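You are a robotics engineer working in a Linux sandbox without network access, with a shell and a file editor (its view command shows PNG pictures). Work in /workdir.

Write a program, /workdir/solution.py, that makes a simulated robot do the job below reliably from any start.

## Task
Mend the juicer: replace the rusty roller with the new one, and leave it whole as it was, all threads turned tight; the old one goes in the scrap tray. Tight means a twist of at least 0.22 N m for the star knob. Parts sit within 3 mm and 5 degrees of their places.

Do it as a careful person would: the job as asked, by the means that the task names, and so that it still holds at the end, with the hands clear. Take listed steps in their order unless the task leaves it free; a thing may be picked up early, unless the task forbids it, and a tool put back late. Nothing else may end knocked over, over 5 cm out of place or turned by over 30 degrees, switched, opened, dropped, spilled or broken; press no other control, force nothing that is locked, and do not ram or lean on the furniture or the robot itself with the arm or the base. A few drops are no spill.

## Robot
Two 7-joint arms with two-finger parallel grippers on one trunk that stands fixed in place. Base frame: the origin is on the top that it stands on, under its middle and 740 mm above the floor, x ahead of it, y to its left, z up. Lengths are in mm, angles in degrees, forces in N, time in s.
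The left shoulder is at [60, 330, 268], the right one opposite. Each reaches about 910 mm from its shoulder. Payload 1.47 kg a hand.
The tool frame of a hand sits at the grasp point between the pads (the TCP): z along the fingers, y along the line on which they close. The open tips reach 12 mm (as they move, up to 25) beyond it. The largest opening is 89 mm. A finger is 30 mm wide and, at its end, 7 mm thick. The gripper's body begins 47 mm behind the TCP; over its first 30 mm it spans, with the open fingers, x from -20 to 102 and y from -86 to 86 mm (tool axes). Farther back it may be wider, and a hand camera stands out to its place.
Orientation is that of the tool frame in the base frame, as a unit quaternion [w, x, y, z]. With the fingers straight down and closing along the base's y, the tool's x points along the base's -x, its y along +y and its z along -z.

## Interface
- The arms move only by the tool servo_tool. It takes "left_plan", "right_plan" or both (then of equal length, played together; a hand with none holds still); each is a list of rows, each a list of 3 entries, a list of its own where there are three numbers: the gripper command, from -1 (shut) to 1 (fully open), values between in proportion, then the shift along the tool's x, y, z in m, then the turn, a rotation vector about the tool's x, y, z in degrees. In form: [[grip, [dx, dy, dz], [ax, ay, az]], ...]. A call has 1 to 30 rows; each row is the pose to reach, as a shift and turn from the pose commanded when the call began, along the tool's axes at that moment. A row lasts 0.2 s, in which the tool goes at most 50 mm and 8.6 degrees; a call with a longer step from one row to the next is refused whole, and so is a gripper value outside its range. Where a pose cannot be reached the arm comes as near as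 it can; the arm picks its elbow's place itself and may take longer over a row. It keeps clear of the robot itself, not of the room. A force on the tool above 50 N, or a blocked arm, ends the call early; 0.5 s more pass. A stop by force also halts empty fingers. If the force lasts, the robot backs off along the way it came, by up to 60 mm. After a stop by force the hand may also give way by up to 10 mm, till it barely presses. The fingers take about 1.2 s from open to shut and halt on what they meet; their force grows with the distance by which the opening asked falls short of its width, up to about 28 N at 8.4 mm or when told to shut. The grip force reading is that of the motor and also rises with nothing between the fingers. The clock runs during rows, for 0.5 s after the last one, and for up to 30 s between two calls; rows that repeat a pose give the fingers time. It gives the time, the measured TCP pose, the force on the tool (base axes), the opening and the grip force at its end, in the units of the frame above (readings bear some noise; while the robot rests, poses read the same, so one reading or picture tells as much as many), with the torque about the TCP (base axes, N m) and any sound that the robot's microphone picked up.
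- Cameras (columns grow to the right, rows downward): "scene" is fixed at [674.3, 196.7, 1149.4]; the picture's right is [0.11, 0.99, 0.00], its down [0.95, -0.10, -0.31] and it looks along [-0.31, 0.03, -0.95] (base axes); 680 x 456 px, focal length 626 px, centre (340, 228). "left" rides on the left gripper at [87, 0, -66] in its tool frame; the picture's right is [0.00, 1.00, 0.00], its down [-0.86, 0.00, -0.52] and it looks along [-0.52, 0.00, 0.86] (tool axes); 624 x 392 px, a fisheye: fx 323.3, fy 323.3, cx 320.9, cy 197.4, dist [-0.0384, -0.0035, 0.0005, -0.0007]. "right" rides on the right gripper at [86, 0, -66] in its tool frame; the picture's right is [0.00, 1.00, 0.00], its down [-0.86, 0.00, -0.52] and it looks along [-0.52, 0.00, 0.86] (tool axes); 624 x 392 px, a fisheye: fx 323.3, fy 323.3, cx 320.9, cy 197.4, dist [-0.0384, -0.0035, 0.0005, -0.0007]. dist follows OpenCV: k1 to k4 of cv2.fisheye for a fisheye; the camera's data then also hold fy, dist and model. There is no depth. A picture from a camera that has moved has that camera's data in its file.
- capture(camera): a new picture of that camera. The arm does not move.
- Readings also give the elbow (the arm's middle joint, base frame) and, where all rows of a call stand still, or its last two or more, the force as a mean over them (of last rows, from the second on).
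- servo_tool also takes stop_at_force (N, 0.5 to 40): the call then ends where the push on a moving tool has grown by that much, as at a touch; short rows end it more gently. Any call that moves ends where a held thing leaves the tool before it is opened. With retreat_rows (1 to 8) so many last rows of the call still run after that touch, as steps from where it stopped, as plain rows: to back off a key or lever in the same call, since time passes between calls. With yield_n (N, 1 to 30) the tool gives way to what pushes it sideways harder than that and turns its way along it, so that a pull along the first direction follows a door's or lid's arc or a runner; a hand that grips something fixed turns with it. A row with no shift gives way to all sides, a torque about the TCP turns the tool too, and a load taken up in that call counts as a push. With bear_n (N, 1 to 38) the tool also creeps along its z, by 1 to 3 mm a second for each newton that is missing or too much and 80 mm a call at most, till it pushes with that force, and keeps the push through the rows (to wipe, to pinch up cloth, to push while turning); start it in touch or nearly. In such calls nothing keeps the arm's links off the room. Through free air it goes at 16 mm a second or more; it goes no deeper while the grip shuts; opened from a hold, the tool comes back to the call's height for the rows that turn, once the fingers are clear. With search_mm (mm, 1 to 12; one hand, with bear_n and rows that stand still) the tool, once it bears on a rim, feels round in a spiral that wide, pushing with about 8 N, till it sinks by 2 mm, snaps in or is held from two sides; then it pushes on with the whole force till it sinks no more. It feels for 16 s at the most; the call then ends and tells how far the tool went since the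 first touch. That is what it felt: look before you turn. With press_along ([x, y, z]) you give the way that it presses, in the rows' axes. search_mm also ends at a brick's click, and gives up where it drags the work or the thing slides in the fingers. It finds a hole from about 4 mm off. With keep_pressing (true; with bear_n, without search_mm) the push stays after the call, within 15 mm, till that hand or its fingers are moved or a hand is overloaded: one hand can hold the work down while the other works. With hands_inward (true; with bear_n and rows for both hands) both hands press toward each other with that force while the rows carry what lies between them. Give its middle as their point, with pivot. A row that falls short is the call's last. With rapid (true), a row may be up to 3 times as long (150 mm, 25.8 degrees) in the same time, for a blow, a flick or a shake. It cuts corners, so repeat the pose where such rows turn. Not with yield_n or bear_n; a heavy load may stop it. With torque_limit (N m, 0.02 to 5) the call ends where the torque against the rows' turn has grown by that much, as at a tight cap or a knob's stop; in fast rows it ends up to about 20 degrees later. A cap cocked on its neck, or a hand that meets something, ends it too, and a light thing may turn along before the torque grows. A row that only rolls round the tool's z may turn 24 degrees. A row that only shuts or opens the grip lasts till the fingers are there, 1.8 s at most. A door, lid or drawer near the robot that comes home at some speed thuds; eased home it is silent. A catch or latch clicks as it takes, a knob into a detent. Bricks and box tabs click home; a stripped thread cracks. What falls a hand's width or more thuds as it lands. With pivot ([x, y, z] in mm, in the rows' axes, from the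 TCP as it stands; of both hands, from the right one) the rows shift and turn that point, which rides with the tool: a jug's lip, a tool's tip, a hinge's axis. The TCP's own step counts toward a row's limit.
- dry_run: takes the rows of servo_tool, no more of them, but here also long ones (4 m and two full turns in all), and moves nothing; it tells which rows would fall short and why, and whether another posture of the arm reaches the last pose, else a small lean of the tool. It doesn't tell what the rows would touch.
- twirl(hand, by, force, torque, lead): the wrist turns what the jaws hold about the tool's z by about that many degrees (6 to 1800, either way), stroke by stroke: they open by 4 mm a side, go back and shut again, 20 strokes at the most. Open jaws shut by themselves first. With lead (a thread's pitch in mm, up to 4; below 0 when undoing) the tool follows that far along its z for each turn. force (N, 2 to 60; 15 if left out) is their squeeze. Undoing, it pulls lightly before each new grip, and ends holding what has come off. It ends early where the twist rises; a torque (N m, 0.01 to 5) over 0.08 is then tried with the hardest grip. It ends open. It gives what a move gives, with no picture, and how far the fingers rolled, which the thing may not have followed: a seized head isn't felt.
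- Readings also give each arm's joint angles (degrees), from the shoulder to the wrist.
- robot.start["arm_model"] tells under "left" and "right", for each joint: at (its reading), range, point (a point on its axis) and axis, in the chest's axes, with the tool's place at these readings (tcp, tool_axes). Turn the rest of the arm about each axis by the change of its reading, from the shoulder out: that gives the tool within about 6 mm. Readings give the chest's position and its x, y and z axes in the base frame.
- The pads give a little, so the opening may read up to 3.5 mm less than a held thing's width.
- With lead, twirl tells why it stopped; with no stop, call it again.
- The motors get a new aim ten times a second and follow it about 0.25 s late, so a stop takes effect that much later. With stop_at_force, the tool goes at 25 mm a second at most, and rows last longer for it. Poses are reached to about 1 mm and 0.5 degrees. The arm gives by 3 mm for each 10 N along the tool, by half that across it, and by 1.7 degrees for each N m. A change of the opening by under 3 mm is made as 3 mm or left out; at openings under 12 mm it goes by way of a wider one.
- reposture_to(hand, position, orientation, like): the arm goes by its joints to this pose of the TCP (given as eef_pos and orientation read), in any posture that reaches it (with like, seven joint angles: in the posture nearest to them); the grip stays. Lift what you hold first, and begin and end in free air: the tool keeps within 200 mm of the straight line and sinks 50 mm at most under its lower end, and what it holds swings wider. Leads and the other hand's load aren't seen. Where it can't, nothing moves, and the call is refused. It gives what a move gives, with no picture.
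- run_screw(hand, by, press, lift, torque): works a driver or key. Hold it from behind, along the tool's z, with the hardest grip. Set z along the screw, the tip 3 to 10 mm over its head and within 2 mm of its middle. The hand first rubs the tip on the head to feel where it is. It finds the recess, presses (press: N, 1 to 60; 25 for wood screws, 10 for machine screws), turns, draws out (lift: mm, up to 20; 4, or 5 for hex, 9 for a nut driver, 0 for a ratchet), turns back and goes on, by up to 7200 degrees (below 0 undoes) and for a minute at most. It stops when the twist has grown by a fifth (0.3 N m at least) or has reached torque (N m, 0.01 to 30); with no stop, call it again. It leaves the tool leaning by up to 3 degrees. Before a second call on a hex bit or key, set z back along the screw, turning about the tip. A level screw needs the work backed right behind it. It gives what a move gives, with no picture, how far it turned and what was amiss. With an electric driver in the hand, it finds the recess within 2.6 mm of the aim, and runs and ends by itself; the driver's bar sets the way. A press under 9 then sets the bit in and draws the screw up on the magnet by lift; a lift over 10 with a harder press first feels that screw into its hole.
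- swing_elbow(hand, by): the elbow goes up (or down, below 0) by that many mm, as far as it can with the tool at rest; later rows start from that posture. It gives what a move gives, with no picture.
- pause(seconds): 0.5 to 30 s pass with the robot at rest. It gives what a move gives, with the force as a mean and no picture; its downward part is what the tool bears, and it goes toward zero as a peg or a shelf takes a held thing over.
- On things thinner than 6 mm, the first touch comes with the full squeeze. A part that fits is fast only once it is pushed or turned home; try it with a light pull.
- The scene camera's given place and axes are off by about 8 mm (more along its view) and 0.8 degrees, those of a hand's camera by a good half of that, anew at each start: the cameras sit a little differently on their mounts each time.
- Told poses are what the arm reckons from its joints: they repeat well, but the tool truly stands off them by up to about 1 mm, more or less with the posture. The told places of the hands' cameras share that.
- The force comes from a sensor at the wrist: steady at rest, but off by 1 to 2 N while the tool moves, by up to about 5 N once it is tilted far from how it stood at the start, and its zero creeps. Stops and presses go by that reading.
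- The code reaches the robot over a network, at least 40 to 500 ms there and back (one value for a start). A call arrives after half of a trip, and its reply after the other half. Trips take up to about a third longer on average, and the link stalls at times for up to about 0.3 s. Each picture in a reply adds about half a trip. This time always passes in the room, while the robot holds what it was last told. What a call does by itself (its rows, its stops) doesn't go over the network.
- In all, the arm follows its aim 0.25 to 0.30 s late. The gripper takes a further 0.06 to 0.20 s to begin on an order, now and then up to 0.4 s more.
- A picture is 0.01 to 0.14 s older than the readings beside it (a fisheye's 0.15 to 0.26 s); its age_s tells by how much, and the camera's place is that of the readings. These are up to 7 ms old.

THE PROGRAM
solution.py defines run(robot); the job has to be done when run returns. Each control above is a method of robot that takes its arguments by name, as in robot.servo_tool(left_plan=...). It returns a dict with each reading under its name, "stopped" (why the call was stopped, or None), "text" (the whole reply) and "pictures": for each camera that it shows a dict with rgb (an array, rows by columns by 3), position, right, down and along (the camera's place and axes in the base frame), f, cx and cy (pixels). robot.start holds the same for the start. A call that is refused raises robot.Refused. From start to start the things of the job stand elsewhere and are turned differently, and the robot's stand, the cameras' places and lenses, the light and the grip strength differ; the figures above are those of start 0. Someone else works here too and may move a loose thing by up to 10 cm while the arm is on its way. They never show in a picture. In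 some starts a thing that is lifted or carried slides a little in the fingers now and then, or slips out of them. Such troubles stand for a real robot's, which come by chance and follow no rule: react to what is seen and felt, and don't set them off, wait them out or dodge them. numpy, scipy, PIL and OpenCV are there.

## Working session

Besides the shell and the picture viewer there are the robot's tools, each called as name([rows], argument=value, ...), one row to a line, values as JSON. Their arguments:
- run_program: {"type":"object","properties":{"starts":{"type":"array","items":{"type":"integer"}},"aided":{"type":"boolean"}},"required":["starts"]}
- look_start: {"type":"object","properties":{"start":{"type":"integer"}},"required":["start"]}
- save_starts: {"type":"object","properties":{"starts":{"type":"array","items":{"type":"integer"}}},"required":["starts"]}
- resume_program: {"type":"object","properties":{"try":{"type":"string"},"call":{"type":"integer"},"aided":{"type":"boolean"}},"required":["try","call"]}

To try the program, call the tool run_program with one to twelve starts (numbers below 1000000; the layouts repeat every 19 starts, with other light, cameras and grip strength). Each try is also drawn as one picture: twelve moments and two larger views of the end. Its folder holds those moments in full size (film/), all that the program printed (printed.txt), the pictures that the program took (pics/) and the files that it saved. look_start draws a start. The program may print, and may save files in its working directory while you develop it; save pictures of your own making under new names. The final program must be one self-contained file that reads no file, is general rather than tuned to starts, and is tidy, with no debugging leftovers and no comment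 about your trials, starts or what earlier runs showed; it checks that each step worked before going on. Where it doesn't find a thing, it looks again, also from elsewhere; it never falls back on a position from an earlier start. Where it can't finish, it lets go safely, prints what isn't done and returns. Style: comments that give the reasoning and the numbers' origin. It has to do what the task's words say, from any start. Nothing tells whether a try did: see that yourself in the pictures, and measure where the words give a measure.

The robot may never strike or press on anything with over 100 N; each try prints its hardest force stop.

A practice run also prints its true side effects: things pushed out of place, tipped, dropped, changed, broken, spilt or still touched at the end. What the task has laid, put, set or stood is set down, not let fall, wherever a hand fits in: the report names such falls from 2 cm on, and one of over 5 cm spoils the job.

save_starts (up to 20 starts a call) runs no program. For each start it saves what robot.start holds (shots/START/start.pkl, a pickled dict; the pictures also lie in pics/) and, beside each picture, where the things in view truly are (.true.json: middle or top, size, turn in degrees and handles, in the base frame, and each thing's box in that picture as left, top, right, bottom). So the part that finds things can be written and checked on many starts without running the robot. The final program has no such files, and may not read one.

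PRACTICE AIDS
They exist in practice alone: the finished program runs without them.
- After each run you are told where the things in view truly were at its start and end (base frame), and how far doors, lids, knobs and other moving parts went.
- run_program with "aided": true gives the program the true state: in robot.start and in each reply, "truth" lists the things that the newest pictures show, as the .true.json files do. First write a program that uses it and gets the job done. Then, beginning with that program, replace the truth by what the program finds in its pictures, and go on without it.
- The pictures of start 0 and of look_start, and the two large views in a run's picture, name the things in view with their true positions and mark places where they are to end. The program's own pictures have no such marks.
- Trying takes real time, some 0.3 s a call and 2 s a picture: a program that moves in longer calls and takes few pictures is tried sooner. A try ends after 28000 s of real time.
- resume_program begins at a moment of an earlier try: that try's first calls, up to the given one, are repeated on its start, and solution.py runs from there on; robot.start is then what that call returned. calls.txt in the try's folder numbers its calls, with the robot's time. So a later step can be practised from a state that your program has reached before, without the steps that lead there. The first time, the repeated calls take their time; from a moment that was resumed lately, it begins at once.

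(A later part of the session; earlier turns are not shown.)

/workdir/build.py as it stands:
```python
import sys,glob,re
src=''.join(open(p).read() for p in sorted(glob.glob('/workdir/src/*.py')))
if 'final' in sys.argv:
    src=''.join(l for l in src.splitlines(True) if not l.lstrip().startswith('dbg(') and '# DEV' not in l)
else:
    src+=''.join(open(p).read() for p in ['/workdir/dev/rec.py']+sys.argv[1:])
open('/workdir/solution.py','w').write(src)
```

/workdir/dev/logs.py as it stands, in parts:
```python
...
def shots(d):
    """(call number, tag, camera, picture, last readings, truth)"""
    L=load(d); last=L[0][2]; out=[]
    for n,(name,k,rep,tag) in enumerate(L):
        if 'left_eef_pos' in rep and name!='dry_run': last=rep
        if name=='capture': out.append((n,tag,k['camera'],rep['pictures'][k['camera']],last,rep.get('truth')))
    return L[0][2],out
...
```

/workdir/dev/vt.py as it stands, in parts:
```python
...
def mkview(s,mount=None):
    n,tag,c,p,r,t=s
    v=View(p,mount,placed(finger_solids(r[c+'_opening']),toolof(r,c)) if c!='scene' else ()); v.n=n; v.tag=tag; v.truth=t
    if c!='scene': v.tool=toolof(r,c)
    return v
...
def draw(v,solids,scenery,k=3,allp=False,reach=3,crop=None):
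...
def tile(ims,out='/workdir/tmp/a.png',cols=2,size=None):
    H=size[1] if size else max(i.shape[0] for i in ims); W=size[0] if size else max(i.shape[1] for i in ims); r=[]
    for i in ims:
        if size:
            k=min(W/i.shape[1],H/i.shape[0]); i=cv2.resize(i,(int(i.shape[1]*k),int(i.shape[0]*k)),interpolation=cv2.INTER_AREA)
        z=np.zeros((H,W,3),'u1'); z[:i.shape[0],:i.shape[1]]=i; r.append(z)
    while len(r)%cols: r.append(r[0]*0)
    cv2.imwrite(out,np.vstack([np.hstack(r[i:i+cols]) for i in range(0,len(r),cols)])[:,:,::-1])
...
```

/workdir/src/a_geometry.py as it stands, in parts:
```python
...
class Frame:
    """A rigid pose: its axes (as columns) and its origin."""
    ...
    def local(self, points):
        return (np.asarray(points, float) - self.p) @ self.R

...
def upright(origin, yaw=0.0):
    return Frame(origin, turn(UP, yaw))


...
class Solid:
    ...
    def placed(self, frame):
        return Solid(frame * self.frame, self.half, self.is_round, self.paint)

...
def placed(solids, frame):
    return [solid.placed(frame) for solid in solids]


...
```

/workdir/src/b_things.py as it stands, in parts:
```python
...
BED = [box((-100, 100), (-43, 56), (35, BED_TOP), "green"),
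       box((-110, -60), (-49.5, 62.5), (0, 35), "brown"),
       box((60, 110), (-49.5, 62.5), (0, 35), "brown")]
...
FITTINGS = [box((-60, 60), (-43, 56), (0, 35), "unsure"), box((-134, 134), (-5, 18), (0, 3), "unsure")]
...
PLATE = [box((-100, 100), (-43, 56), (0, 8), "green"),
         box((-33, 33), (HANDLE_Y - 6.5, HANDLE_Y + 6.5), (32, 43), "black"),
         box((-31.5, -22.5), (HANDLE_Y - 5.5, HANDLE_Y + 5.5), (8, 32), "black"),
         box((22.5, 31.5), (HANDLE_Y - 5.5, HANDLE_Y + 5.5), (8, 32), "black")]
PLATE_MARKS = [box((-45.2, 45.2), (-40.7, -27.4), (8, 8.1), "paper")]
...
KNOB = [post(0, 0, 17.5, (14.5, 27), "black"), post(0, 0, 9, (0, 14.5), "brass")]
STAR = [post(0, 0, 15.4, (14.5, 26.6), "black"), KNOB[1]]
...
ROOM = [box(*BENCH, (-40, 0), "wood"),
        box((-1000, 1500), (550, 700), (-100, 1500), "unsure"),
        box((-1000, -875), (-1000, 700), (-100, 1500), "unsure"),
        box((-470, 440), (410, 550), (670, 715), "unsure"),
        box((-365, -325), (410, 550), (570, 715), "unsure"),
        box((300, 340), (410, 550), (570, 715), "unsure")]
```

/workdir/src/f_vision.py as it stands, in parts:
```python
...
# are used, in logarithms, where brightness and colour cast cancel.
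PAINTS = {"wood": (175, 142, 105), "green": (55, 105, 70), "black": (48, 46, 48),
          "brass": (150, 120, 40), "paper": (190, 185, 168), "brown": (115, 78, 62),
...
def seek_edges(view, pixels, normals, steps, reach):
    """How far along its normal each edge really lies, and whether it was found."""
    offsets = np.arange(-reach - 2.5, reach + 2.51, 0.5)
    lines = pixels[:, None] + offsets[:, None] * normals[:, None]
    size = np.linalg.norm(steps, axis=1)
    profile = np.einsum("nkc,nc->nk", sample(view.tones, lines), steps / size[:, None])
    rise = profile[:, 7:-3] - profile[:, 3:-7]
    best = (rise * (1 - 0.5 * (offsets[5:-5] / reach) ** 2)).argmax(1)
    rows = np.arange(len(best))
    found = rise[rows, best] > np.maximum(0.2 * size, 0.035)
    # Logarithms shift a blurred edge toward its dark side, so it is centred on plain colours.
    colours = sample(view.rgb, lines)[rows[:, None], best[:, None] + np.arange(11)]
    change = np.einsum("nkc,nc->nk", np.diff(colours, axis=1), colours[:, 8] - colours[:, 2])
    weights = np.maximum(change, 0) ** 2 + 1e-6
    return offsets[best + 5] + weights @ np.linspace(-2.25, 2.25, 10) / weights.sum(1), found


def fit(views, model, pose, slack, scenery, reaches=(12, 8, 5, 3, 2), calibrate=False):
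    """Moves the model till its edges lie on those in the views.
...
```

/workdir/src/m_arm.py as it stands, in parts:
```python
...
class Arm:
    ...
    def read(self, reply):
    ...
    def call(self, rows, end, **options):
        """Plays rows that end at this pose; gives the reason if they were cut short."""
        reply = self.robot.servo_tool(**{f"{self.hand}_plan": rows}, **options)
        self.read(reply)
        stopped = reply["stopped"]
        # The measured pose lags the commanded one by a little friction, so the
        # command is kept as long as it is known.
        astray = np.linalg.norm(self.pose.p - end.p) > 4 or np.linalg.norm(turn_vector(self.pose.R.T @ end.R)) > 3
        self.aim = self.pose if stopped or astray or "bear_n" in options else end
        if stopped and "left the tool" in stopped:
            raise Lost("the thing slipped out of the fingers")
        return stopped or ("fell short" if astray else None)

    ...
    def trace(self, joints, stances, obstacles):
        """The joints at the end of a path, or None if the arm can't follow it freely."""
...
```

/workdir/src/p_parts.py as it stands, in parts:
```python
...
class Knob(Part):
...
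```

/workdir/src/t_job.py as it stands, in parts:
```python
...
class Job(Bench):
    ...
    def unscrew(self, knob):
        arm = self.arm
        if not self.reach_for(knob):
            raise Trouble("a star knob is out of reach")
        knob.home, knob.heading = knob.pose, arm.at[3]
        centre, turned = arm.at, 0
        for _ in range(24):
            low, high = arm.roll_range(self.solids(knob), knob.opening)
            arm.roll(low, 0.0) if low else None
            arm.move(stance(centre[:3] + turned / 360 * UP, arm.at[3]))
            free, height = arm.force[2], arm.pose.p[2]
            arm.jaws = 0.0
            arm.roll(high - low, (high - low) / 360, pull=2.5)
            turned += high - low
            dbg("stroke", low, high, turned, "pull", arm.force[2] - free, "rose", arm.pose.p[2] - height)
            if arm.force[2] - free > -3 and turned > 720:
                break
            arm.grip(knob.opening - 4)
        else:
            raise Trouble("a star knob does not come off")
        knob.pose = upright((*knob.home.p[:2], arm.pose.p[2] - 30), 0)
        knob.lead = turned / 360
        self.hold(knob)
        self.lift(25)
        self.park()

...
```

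run_program(starts=[4,13], aided=true)

```text
start 4: the program ran to its end; ended at 138 s after 60 calls; force stops 0; side effects: cane knob is still touched; picture: runs/012_start4/film.png
truly, at the start (base frame, mm): roller middle [285.0, -318.0, 82.0], turned -45.0 degrees; roller middle [478.0, -310.0, 62.0], turned -65.0 degrees; roller middle [330.0, -306.0, 82.0], turned -45.0 degrees; green cheek plate middle [316.0, -321.0, 145.0], turned -45.0 degrees; star knob middle [252.0, -266.0, 145.0], turned -45.0 degrees; star knob middle [370.0, -385.0, 145.0], turned -45.0 degrees; rusty roller middle [318.0, -352.0, 82.0], turned -45.0 degrees; cane scrap top [141.0, -127.0, 4.0], turned -45.0 degrees; leaflet middle [625.0, -125.0, 133.0], turned -54.0 degrees; scrap tray middle [141.0, -127.0, 18.0], turned -45.0 degrees
truly, at the end (base frame, mm): roller middle [285.0, -318.0, 82.0], turned -45.0 degrees; roller middle [478.0, -310.0, 62.0], turned -65.0 degrees; roller middle [330.0, -306.0, 82.0], turned -45.0 degrees; green cheek plate middle [316.0, -321.0, 145.0], turned -45.0 degrees; star knob middle [252.0, -266.0, 150.0], turned 138.0 degrees; star knob middle [370.0, -385.0, 145.0], turned -45.0 degrees; rusty roller middle [318.0, -352.0, 82.0], turned -45.0 degrees; cane scrap top [141.0, -127.0, 4.0], turned -45.0 degrees; scrap tray middle [141.0, -127.0, 18.0], turned -45.0 degrees; leaflet middle [625.0, -125.0, 133.0], turned -54.0 degrees
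Not done: something caught on the way up.

start 13: the program ran to its end; ended at 86 s after 53 calls; force stops 0; side effects: none; picture: runs/012_start13/film.png
truly, at the start (base frame, mm): roller middle [318.0, 281.0, 82.0], turned -135.0 degrees; roller middle [229.0, 110.0, 62.0], turned -74.0 degrees; roller middle [330.0, 236.0, 82.0], turned -135.0 degrees; green cheek plate middle [316.0, 250.0, 145.0], turned -135.0 degrees; star knob middle [370.0, 314.0, 145.0], turned -135.0 degrees; star knob middle [252.0, 195.0, 145.0], turned -135.0 degrees; rusty roller middle [285.0, 248.0, 82.0], turned -135.0 degrees; cane scrap top [509.0, 424.0, 4.0], turned -135.0 degrees; leaflet middle [464.0, 4.0, 133.0], turned -150.0 degrees; scrap tray middle [509.0, 424.0, 18.0], turned -135.0 degrees
truly, at the end (base frame, mm): roller middle [318.0, 281.0, 82.0], turned -135.0 degrees; roller middle [229.0, 110.0, 62.0], turned -74.0 degrees; roller middle [330.0, 236.0, 82.0], turned -135.0 degrees; green cheek plate middle [316.0, 250.0, 145.0], turned -135.0 degrees; star knob middle [370.0, 314.0, 145.0], turned -135.0 degrees; star knob middle [252.0, 195.0, 145.0], turned -135.0 degrees; rusty roller middle [285.0, 248.0, 82.0], turned -135.0 degrees; cane scrap top [509.0, 424.0, 4.0], turned -135.0 degrees; scrap tray middle [509.0, 424.0, 18.0], turned -135.0 degrees; leaflet middle [464.0, 4.0, 133.0], turned -150.0 degrees
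Not done: the hand could not get round the star knob.
```

```bash
cd /workdir && cut -c1-260 runs/012_start4/trace.txt | grep -v 'survey/\|capture' | head -70; echo; cut -c1-260 runs/012_start13/trace.txt | grep -v 'survey/\|capture' | head -24
```

```text
juicer [ 311.48 -325.1     0.  ] -45.00306804432878 0.6286897980321077 8 [-2.71  2.64  5.57] [-0.17  0.06  0.11] coarse off [-6.41 -1.83  0.  ]
rust [0.24, -0.0, -0.0]
locate leaflet 8 [0.0, 0.82, 0.0, 0.82] (array([ 64.87, 270.86,   0.  ]), array([0., 0., 1.]), -8.8) None
locate scrap tray 8 [0.51, 0.22, 0.31] (array([-262.32,   19.63,    0.  ]), array([0., 0., 1.]), -0.1) None
locate block 8 [0.83] (array([219.99,  19.88,   0.  ]), array([0., 0., 1.]), -0.2) None
locate new roller 8 [0.73, 0.0, 0.0, 0.0, 0.0, 0.0, 0.0, 0.0] (array([106.96, 128.79,  61.66]), array([0., 0., 1.]), 45.0) None
  #32 t=61.9 unscrew/reach_for/travel/move r n=11  p=[ 251.5 -266.2  216. ] h=18.6 ti=0.0 F=[0.2 0.1 0.1] T=[0.   0.04 0.  ] op=48.4 gf=0.0 q=[ -6 -63  18 161  17  80 -18]
locate star knob 1 [0.6] (array([-84.46,   0.  , 131.  ]), array([0., 0., 1.]), 0.1) 0.5
  #34 t=64.9 mend/unscrew/reach_for/feel r n=8 {'stop_at_force': 5.0} p=[ 251.7 -265.5  189. ] h=18.6 ti=0.0 F=[ 0.02  0.04 -0.01] T=[-0.04  0.02 -0.01] op=48.4 gf=0.0 q=[ -5 -62  20 166  18  76 -18]
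locate star knob 1 [0.53] (array([-84.36,   0.36, 131.  ]), array([0., 0., 1.]), 58.6) 0.4
  #36 t=67.9 mend/unscrew/reach_for/feel r n=8 {'stop_at_force': 5.0} p=[ 251.8 -265.4  161.5] h=18.6 ti=0.0 F=[ 0.   -0.07  0.01] T=[-0.02  0.    0.  ] op=48.4 gf=0.1 q=[ -3 -61  22 170  20  71 -18]
  #37 t=70.8 mend/unscrew/roll r n=10  p=[ 251.8 -265.1  161.7] h=-116.4 ti=-0.2 F=[-0.03 -0.04  0.01] T=[0.01 0.01 0.01] op=48.4 gf=0.1 q=[-34 -79  45 166  44  89  92]
  #38 t=75.6 mend/unscrew/roll r n=16  p=[ 252.6 -266.2  162.4] h=153.6 ti=-0.3 F=[ 1.75 -3.61 -3.51] T=[-0.11  0.2  -0.01] op=34.1 gf=27.7 q=[  27  -58   -9  170   -8   68 -128]
stroke -135 135 270 pull -3.5199999999999996 rose 0.700000000000017
  #39 t=77.4 mend/unscrew/grip r n=1  p=[ 252.5 -266.3  162.3] h=153.4 ti=-0.2 F=[-0.12 -0.21  0.03] T=[0.01 0.   0.  ] op=43.6 gf=0.0 q=[  27  -58   -9  170   -8   68 -128]
  #40 t=81.4 mend/unscrew/roll r n=16  p=[ 252.3 -264.5  164.5] h=-116.6 ti=0.3 F=[-0.07  0.34 -0.13] T=[-0.02  0.01  0.  ] op=43.6 gf=0.0 q=[-34 -79  45 166  44  90  92]
  #41 t=82.9 mend/unscrew/move r n=3  p=[ 252.1 -264.8  162.2] h=-116.6 ti=0.2 F=[ 0.1  0.1 -0.1] T=[-0.02  0.01  0.  ] op=43.6 gf=0.1 q=[-34 -79  45 166  44  89  92]
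  #42 t=87.3 mend/unscrew/roll r n=16  p=[ 252.8 -266.4  163.3] h=153.8 ti=-0.2 F=[ 2.09 -5.47 -3.06] T=[ 0.3  -0.31  0.  ] op=34.1 gf=27.9 q=[  27  -58   -9  170   -8   68 -128]
stroke -270 0 540 pull -2.96 rose 1.1000000000000227
  #43 t=89.6 mend/unscrew/grip r n=1  p=[ 252.7 -266.4  163.1] h=154.5 ti=-0.3 F=[-0.05  0.02  0.11] T=[-0.03  0.02 -0.01] op=43.6 gf=0.2 q=[  28  -58   -9  170   -9   68 -128]
  #44 t=93.7 mend/unscrew/roll r n=16  p=[ 252.4 -265.3  165.2] h=-116.6 ti=0.0 F=[-0.07  0.17 -0.03] T=[0. 0. 0.] op=43.6 gf=0.0 q=[-34 -79  45 166  44  90  92]
  #45 t=95.1 mend/unscrew/move r n=3  p=[ 252.3 -265.   162.4] h=-116.5 ti=0.0 F=[ 0.1 -0.1 -0.1] T=[0.02 0.03 0.  ] op=43.6 gf=0.0 q=[-34 -79  45 166  44  89  92]
  #46 t=99.7 mend/unscrew/roll r n=16  p=[ 252.5 -266.3  163.6] h=153.5 ti=-0.2 F=[ 1.72 -3.49 -3.4 ] T=[-0.15 -0.11 -0.03] op=34.1 gf=27.9 q=[  27  -58   -9  170   -8   68 -128]
stroke -270 0 810 pull -3.3 rose 1.1999999999999886
  #47 t=101.5 mend/unscrew/grip r n=1  p=[ 252.4 -266.3  163.5] h=153.7 ti=-0.1 F=[-0.29 -0.25 -0.01] T=[-0.02 -0.03  0.  ] op=43.6 gf=0.1 q=[  27  -58   -9  170   -8   68 -128]
  #48 t=105.6 mend/unscrew/roll r n=16  p=[ 252.4 -265.2  165.6] h=-116.7 ti=-0.3 F=[-0.2   0.21 -0.04] T=[-0.03  0.01 -0.01] op=43.6 gf=0.0 q=[-35 -80  45 166  44  90  92]
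  #49 t=107.0 mend/unscrew/move r n=3  p=[ 252.3 -265.1  163.8] h=-116.5 ti=-0.3 F=[-0.1  0.1 -0.1] T=[-0.02 -0.01 -0.01] op=43.6 gf=0.0 q=[-35 -80  45 166  44  90  92]
  #50 t=111.6 mend/unscrew/roll r n=16  p=[ 252.6 -266.6  164.7] h=153.7 ti=-0.4 F=[ 2.12 -3.87 -3.25] T=[-0.2  -0.11 -0.02] op=34.1 gf=27.7 q=[  27  -58   -8  170   -8   68 -128]
stroke -270 0 1080 pull -3.15 rose 0.8999999999999773
  #51 t=113.5 mend/unscrew/grip r n=1  p=[ 252.6 -266.6  164.6] h=153.8 ti=-0.4 F=[-0.07 -0.23  0.01] T=[ 0.    0.   -0.01] op=43.6 gf=0.0 q=[  27  -58   -8  170   -8   68 -128]
  #52 t=117.6 mend/unscrew/roll r n=16  p=[ 251.8 -264.9  166.2] h=-116.8 ti=-0.2 F=[-0.09  0.17  0.01] T=[ 0.    0.02 -0.01] op=43.6 gf=0.0 q=[-35 -80  45 166  44  90  92]
  #53 t=119.0 mend/unscrew/move r n=3  p=[ 252. -266.  164.] h=-116.7 ti=-0.2 F=[0.1 0.1 0. ] T=[-0.01  0.03  0.01] op=43.6 gf=0.1 q=[-35 -80  45 166  44  90  92]
  #54 t=123.6 mend/unscrew/roll r n=16  p=[ 251.8 -265.8  165. ] h=153.7 ti=-0.1 F=[ 0.65 -0.95 -3.75] T=[ 0.05  0.07 -0.03] op=34.1 gf=27.5 q=[  27  -58   -8  170   -7   68 -128]
stroke -270 0 1350 pull -3.75 rose 1.0
  #55 t=125.8 mend/unscrew/grip r n=1  p=[ 251.8 -265.8  165. ] h=153.4 ti=-0.2 F=[-0.14 -0.05 -0.25] T=[-0.01  0.02  0.  ] op=43.6 gf=0.2 q=[  26  -58   -8  170   -7   68 -128]
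  #56 t=129.9 mend/unscrew/roll r n=16  p=[ 252.3 -265.5  166.4] h=-116.8 ti=0.0 F=[-0.23  0.16 -0.18] T=[-0.02  0.   -0.01] op=43.6 gf=0.0 q=[-36 -80  45 166  44  91  91]
  #57 t=131.3 mend/unscrew/move r n=3  p=[ 252.1 -265.3  164.3] h=-116.7 ti=0.0 F=[ 0.2  0.1 -0.3] T=[-0.01  0.04 -0.01] op=43.6 gf=0.0 q=[-35 -80  45 166  45  90  91]
  #58 t=135.9 mend/unscrew/roll r n=16  p=[ 252.1 -266.2  165.4] h=153.8 ti=-0.2 F=[ 1.03 -3.79 -3.03] T=[-0.15 -0.02  0.03] op=34.1 gf=28.0 q=[  26  -58   -8  170   -7   68 -129]
stroke -270 0 1620 pull -2.73 rose 1.0999999999999943
grip star knob [ 0.58  1.12 29.99] [-0.   -0.01 -1.  ]
in hand gripped star knob [-0.95 -0.47  0.07] [ 0.05 -0.62 -0.01] 0.36 foot [-1.27 -0.5   0.07]
  #60 t=137.8 mend/unscrew/lift/feel r n=7 {'stop_at_force': 18.0} p=[ 252.2 -266.1  165.4] h=154.1 ti=-0.0 F=[-0.2 -5.5  0.7] T=[ 0.25 -0.02  0.02] op=34.1 gf=27.6 q=[  27  -58   -8  169   -8   69 -129] STOP stopped in row 3 (right hand): the force on t
TROUBLE something caught on the way up Traceback (most recent call last):
  File "solution.py", line 1542, in run
    job.mend()
    ~~~~~~~~^^
  File "solution.py", line 1510, in mend
    self.unscrew(knob)
    ~~~~~~~~~~~~^^^^^^
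  File "solution.py", line 1365, in unscrew
    self.lift(25)
    ~~~~~~~~~^^^^
  File "solution.py", line 1259, in lift
    raise Trouble("something caught on the way up")
<run_path>.Trouble: something caught on the way up


juicer [310.63 253.93   0.  ] -135.04088174612951 0.5049146404552509 8 [-1.74  1.78 -4.53] [ 0.7   0.52 -0.32] coarse off [-3.08  1.14  0.  ]
rust [0.32, 0.05, 0.05]
locate leaflet 8 [0.02, 0.68, 0.1, 0.68] (array([ 43.99, 194.79,   0.  ]), array([0., 0., 1.]), -14.8) None
locate scrap tray 8 [0.49, 0.2, 0.25] (array([-262.21,   19.37,    0.  ]), array([0., 0., 1.]), -0.0) None
locate block 8 [] None None
locate new roller 8 [0.73, 0.0, 0.08, 0.0, 0.23, 0.17, 0.24, 0.0] (array([160.85,  44.22,  62.82]), array([0., 0., 1.]), 135.0) None
  #31 t=66.9 unscrew/reach_for/travel/move l n=12  p=[370.5 313.2 216.1] h=-3.3 ti=0.1 F=[-0.2 -0.1  0.2] T=[ 0.01 -0.04  0.01] op=47.5 gf=0.1 q=[  6 -31  -2 148  -1  64   1]
locate star knob 1 [0.14] (array([-84.35,  -0.08, 131.  ]), array([0., 0., 1.]), 0.5) 0.4
  #33 t=68.7 mend/unscrew/reach_for/feel l n=3 {'stop_at_force': 15.0} p=[370.4 313.1 216.2] h=-3.3 ti=0.1 F=[-0.3  -0.07  0.26] T=[ 0.02 -0.06  0.01] op=47.5 gf=0.1 q=[  6 -31  -2 148  -1  64   1]
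  #35 t=70.4 unscrew/reach_for/travel/move l n=3  p=[370.4 313.1 216.2] h=-3.3 ti=0.1 F=[-0.3  0.   0.4] T=[ 0.   -0.04  0.02] op=47.5 gf=0.1 q=[  6 -31  -2 148  -1  64   1]
locate star knob 1 [0.17] (array([-84.56,  -0.55, 131.  ]), array([0., 0., 1.]), -0.3) 0.8
  #37 t=72.3 mend/unscrew/reach_for/feel l n=3 {'stop_at_force': 15.0} p=[370.4 313.1 216.2] h=-3.3 ti=0.1 F=[-0.31 -0.06  0.28] T=[ 0.01 -0.05  0.01] op=47.5 gf=0.1 q=[  6 -31  -2 148  -1  64   1]
  #39 t=73.9 unscrew/reach_for/travel/move l n=3  p=[370.5 313.  216.1] h=-2.7 ti=-0.0 F=[-0.5  0.   0.3] T=[ 0.   -0.08  0.01] op=47.5 gf=0.0 q=[  6 -31  -2 148  -2  64   2]
locate star knob 1 [0.0] (array([-84.1 ,   0.05, 131.  ]), array([0., 0., 1.]), 2.0) 0.1
  #41 t=75.8 mend/unscrew/reach_for/feel l n=3 {'stop_at_force': 15.0} p=[370.5 313.  216.1] h=-2.7 ti=-0.0 F=[-0.38 -0.07  0.22] T=[ 0.02 -0.07  0.01] op=47.5 gf=0.0 q=[  6 -31  -2 148  -2  64   2]
  #43 t=77.4 unscrew/reach_for/travel/move l n=3  p=[370.1 313.8 216.2] h=-3.3 ti=0.1 F=[-0.3 -0.4  0.2] T=[ 0.05 -0.04  0.01] op=47.5 gf=0.0 q=[  6 -31  -2 148  -1  64   1]
locate star knob 1 [0.15] (array([-84.51,  -0.28, 131.  ]), array([0., 0., 1.]), -0.5) 0.6
  #45 t=79.3 mend/unscrew/reach_for/feel l n=3 {'stop_at_force': 15.0} p=[370.1 313.8 216.2] h=-3.3 ti=0.1 F=[-0.24 -0.33  0.23] T=[ 0.05 -0.03  0.01] op=47.5 gf=0.0 q=[  6 -31  -2 148  -1  64   1]
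  #47 t=80.9 unscrew/reach_for/travel/move l n=3  p=[370.4 312.9 215.8] h=-2.7 ti=-0.5 F=[-0.3 -0.3  0.1] T=[ 0.04 -0.04  0.01] op=47.5 gf=0.1 q=[  6 -31  -2 147  -1  64   1]
locate star knob 1 [0.15] (array([-84.55,  -0.33, 131.  ]), array([0., 0., 1.]), -1.1) 0.6
  #49 t=82.8 mend/unscrew/reach_for/feel l n=3 {'stop_at_force': 15.0} p=[370.4 312.8 216. ] h=-2.7 ti=-0.0 F=[-0.16 -0.22  0.23] T=[ 0.04 -0.03  0.02] op=47.5 gf=0.1 q=[  6 -31  -2 148  -2  64   2]
  #51 t=84.4 unscrew/reach_for/travel/move l n=3  p=[370.1 313.7 216. ] h=-3.3 ti=-0.0 F=[-0.2 -0.3  0.2] T=[ 0.05 -0.03  0.  ] op=47.5 gf=0.1 q=[  6 -31  -2 148  -2  64   1]
locate star knob 1 [0.17] (array([-85.21,  -0.94, 131.  ]), array([0., 0., 1.]), -5.4) 1.5
  #53 t=86.1 mend/unscrew/reach_for/feel l n=2 {'stop_at_force': 15.0} p=[370.1 313.8 216. ] h=-3.3 ti=0.1 F=[-0.3 -0.3  0.2] T=[ 0.04 -0.04  0.  ] op=47.5 gf=0.2 q=[  6 -31  -2 148  -1  64   1]
```

```bash
cd /workdir && cat >> dev/vt.py <<'E'
import re
def calib(d):
    l=[x for x in open(f'/workdir/runs/{d}/trace.txt') if x.startswith('juicer')][0]
    n=[float(x) for x in re.findall(r'-?\d+\.?\d*(?:e-?\d+)?',l)]
    return upright(n[:3],n[3]),Frame(n[6:9],Rotation.from_rotvec(n[9:12],degrees=True).as_matrix())
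E
cat > tmp/k1.py <<'E'
exec(open('/workdir/dev/vt.py').read())
ims=[]
for d,ns in (('012_start13',(32,36)),('012_start4',(33,35))):
    J,M=calib(d); st,S=shots(d)
    scen=placed(ROOM+BED+FITTINGS+placed(PLATE+PLATE_MARKS,Frame((0,0,123))),J)
    for s in S:
        if s[0] in ns:
            v=mkview(s,M); K=Knob('k',KNOB); Q,sh=K.fit([v],J*Frame((-84.3,0,131)),scen); print(J.local(Q.p),sh)
            ims.append(draw(v,placed(STAR,Q),scen,5,crop=25))
tile(ims,cols=2,size=(700,700))
E
python3 tmp/k1.py
```

```text
[-84.44  -0.16 131.  ] 0.16
[-84.71  -0.67 131.  ] 0.16
[-84.58  -0.08 131.  ] 0.6095238095238096
[-84.31   0.32 131.  ] 0.5952380952380952
```

View /workdir/tmp/a.png

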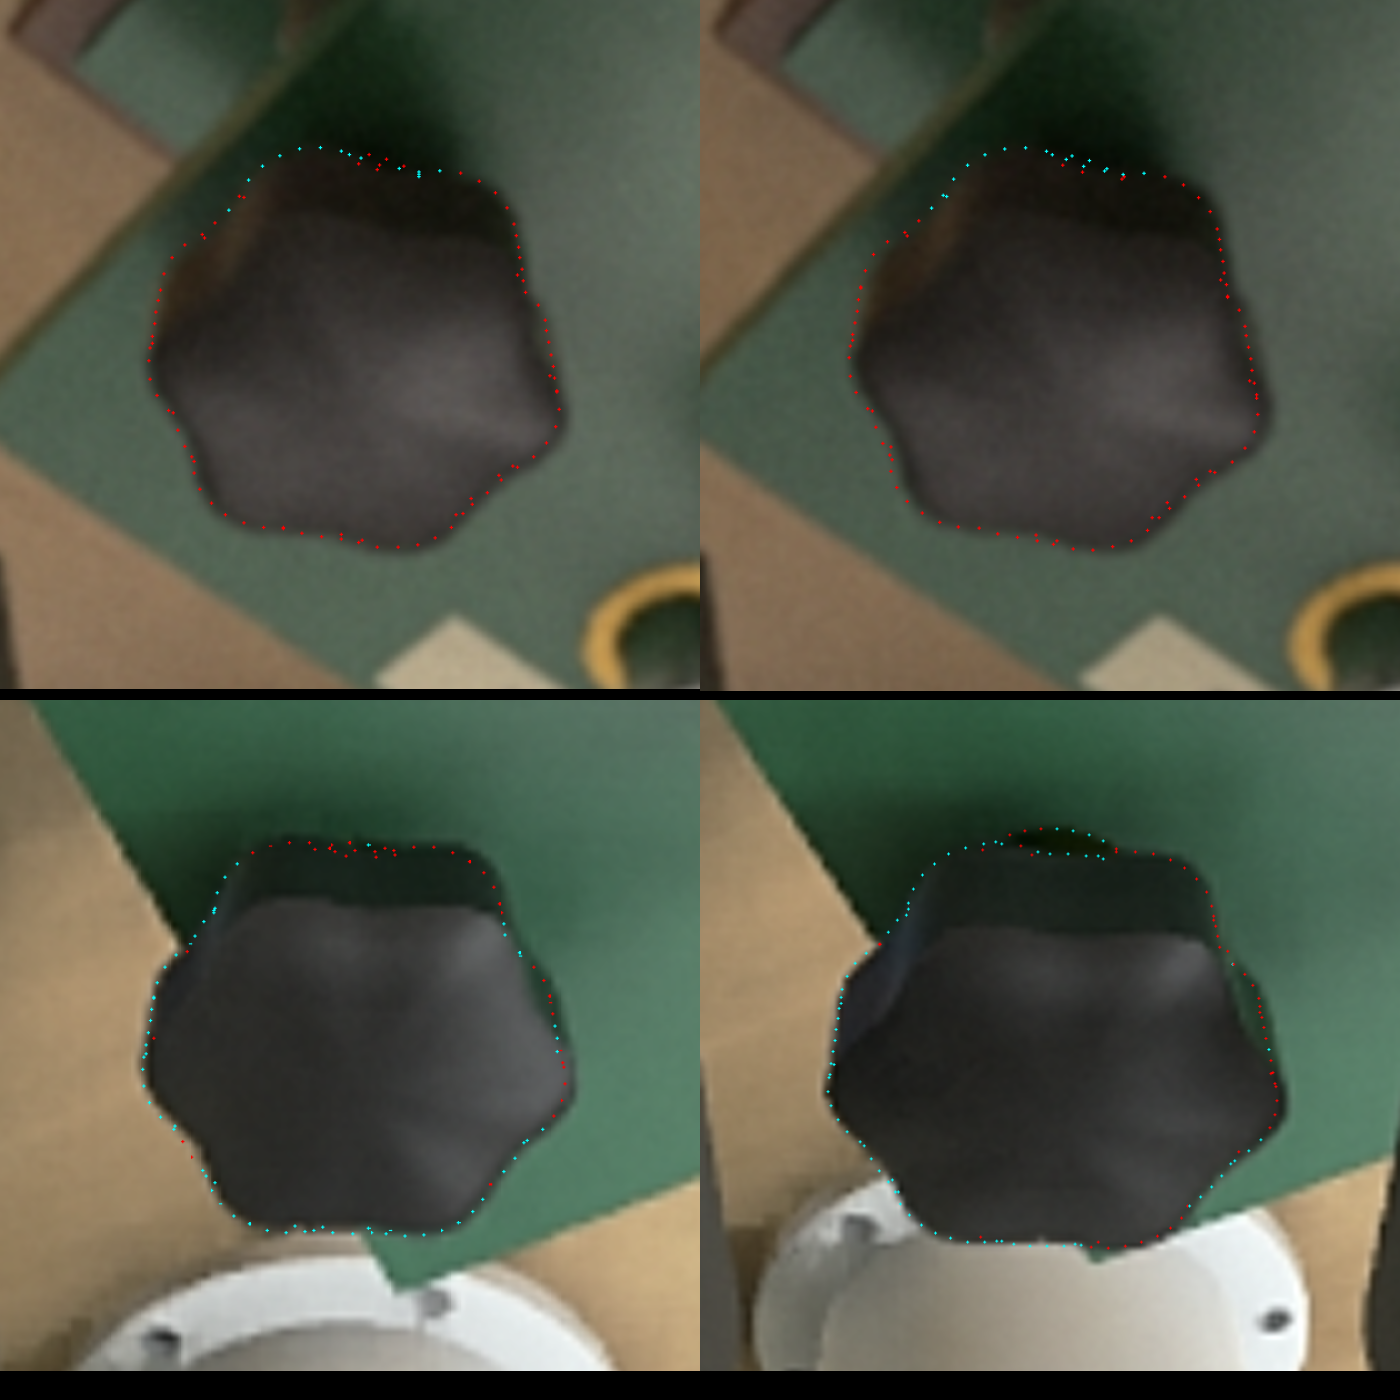

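```bash
cd /workdir && python3 - <<'E'
p='src/f_vision.py'; s=open(p).read()
s=s.replace('"green": (55, 105, 70)','"green": (64, 104, 76)')
s=s.replace('np.maximum(0.2 * size, 0.035)','np.clip(0.2 * size, 0.035, 0.08)')
open(p,'w').write(s)
p='src/t_job.py'; s=open(p).read()
s=s.replace("(high - low) / 360, pull=2.5)","(high - low) / 360, pull=4.0)")
s=s.replace("if arm.force[2] - free > -3 and turned > 720:","if arm.force[2] - free > -2 and turned > 720:")
open(p,'w').write(s)
p='src/m_arm.py'; s=open(p).read()
s=s.replace("astray = np.linalg.norm(self.pose.p - end.p) > 4 or","astray = np.linalg.norm(self.pose.p - end.p) > 6 or")
open(p,'w').write(s)
E
python3 tmp/k1.py; python3 tmp/c2.py | cut -c1-200; python3 build.py
```

```text
[-83.96  -0.34 131.  ] 0.81
[-84.08  -0.34 131.  ] 0.7722772277227723
[-84.32   0.17 131.  ] 0.7403846153846154
[-84.29   0.31 131.  ] 0.7142857142857143
start0 tray [-266.   24.]->[-262.1   21.6] -0 0.66 leaf [ 2. -7.] 1->[-2.3  3.2] -0 0.94 block [209.  10.]->[219.5  19.8] 1 0.89 block [171.  10.]->[160.7  13.7] 2 0.13 2.1
start1 tray [-266.   17.]->[-262.3   19.4] 1 0.69 leaf [ 4. -4.] -1->[0.2 1.7] 0 0.76 block [209.  25.]->[220.4  19.9] 0 0.80 2.2
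start2 tray [-266.   17.]->[-262.4   19.7] 1 0.65 leaf [-6. -1.] -3->[0.7 3.8] 0 0.84 block [209.  25.]->[220.5  20.3] -0 0.64 2.1
start3 tray [-266.   24.]->[-262.4   20.8] -1 0.61 leaf [ 7. -8.] -5->[1.  3.9] 0 0.79 block [209.  17.]->[219.8  20. ] -0 0.98 2.1
start5 tray [-266.   17.]->[-261.5   19.6] -1 0.64 leaf [-15.  -5.] -1->[-0.1 -0.1] -1 0.83 block [209.  21.]->[220.2  20.4] 0 0.90 2.1
start7 tray [-273.   17.]->[-262.4   20.1] 1 0.69 leaf [13. -5.] -1->[-1.2  3.1] 0 0.84 block [213.  25.]->[220.   20.5] -0 0.84 2.1
start8 tray [-266.   24.]->[-262.    20.7] -0 0.70 leaf [-6.  3.] -3->[-1.2  3.3] -0 0.64 block [209.  17.]->[220.   20.4] -0 0.91 2.1
start9 tray [-266.   17.]->[-261.6   19.9] -0 0.66 leaf [-9. -2.] -3->[-1.8  3.2] -1 0.83 block [209.  17.]->[220.1  20.3] 0 0.82 2.1
start13 tray [-266.   17.]->[-262.3   19. ] 1 0.56 leaf [-2. -3.] 1->[-1.1  2.9] 0 0.73 2.0
start14 tray [-266.   17.]->[-262.    19.5] -0 0.65 leaf [-1. -4.] -1->[0.4 2.1] 0 0.80 block [209.  21.]->[219.8  20.4] 0 0.92 2.2
start17 tray [-266.   17.]->[-262.5   19.6] 0 0.68 leaf [-2. -4.] -0->[0.4 2.4] -0 0.77 block [205.  29.]->[219.9  20.4] -1 0.76 2.3
start18 tray [-266.   17.]->[-262.7   19.8] 1 0.73 leaf [-2. -1.] -1->[-2.2  3.4] -0 0.79 block [209.  25.]->[219.8  19.9] 0 0.85 2.2
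```

run_program(starts=[4,13], aided=true)

```text
start 4: the program ran to its end; ended at 474 s after 200 calls; force stops 0; side effects: cane cheek is still touched; picture: runs/013_start4/film.png
truly, at the start (base frame, mm): roller middle [285.0, -318.0, 82.0], turned -45.0 degrees; roller middle [478.0, -310.0, 62.0], turned -65.0 degrees; roller middle [330.0, -306.0, 82.0], turned -45.0 degrees; green cheek plate middle [316.0, -321.0, 145.0], turned -45.0 degrees; star knob middle [252.0, -266.0, 145.0], turned -45.0 degrees; star knob middle [370.0, -385.0, 145.0], turned -45.0 degrees; rusty roller middle [318.0, -352.0, 82.0], turned -45.0 degrees; cane scrap top [141.0, -127.0, 4.0], turned -45.0 degrees; leaflet middle [625.0, -125.0, 133.0], turned -54.0 degrees; scrap tray middle [141.0, -127.0, 18.0], turned -45.0 degrees
truly, at the end (base frame, mm): roller middle [285.0, -318.0, 82.0], turned -45.0 degrees; roller middle [318.0, -351.0, 82.0], turned -142.0 degrees; roller middle [330.0, -306.0, 82.0], turned -45.0 degrees; green cheek plate middle [316.0, -321.0, 145.0], turned -45.0 degrees; star knob middle [369.0, -155.0, 14.0], turned -162.0 degrees; star knob middle [270.0, -481.0, 14.0], turned 155.0 degrees; rusty roller middle [147.0, -134.0, 26.0], turned -125.0 degrees; cane scrap top [141.0, -127.0, 4.0], turned -45.0 degrees; scrap tray middle [141.0, -127.0, 18.0], turned -45.0 degrees; leaflet middle [625.0, -125.0, 133.0], turned -54.0 degrees
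Not done: the cheek plate did not go into its place.

start 13: the program ran to its end; ended at 172 s after 69 calls; force stops 0; side effects: none; picture: runs/013_start13/film.png
truly, at the start (base frame, mm): roller middle [318.0, 281.0, 82.0], turned -135.0 degrees; roller middle [229.0, 110.0, 62.0], turned -74.0 degrees; roller middle [330.0, 236.0, 82.0], turned -135.0 degrees; green cheek plate middle [316.0, 250.0, 145.0], turned -135.0 degrees; star knob middle [370.0, 314.0, 145.0], turned -135.0 degrees; star knob middle [252.0, 195.0, 145.0], turned -135.0 degrees; rusty roller middle [285.0, 248.0, 82.0], turned -135.0 degrees; cane scrap top [509.0, 424.0, 4.0], turned -135.0 degrees; leaflet middle [464.0, 4.0, 133.0], turned -150.0 degrees; scrap tray middle [509.0, 424.0, 18.0], turned -135.0 degrees
truly, at the end (base frame, mm): roller middle [318.0, 281.0, 82.0], turned -135.0 degrees; roller middle [229.0, 110.0, 62.0], turned -74.0 degrees; roller middle [330.0, 236.0, 82.0], turned -135.0 degrees; green cheek plate middle [316.0, 250.0, 145.0], turned -135.0 degrees; star knob middle [181.0, 471.0, 17.0], turned -177.0 degrees; star knob middle [252.0, 195.0, 145.0], turned -135.0 degrees; rusty roller middle [285.0, 248.0, 82.0], turned -135.0 degrees; cane scrap top [509.0, 424.0, 4.0], turned -135.0 degrees; scrap tray middle [509.0, 424.0, 18.0], turned -135.0 degrees; leaflet middle [464.0, 4.0, 133.0], turned -150.0 degrees
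Not done: the thing slipped out of the fingers.
```

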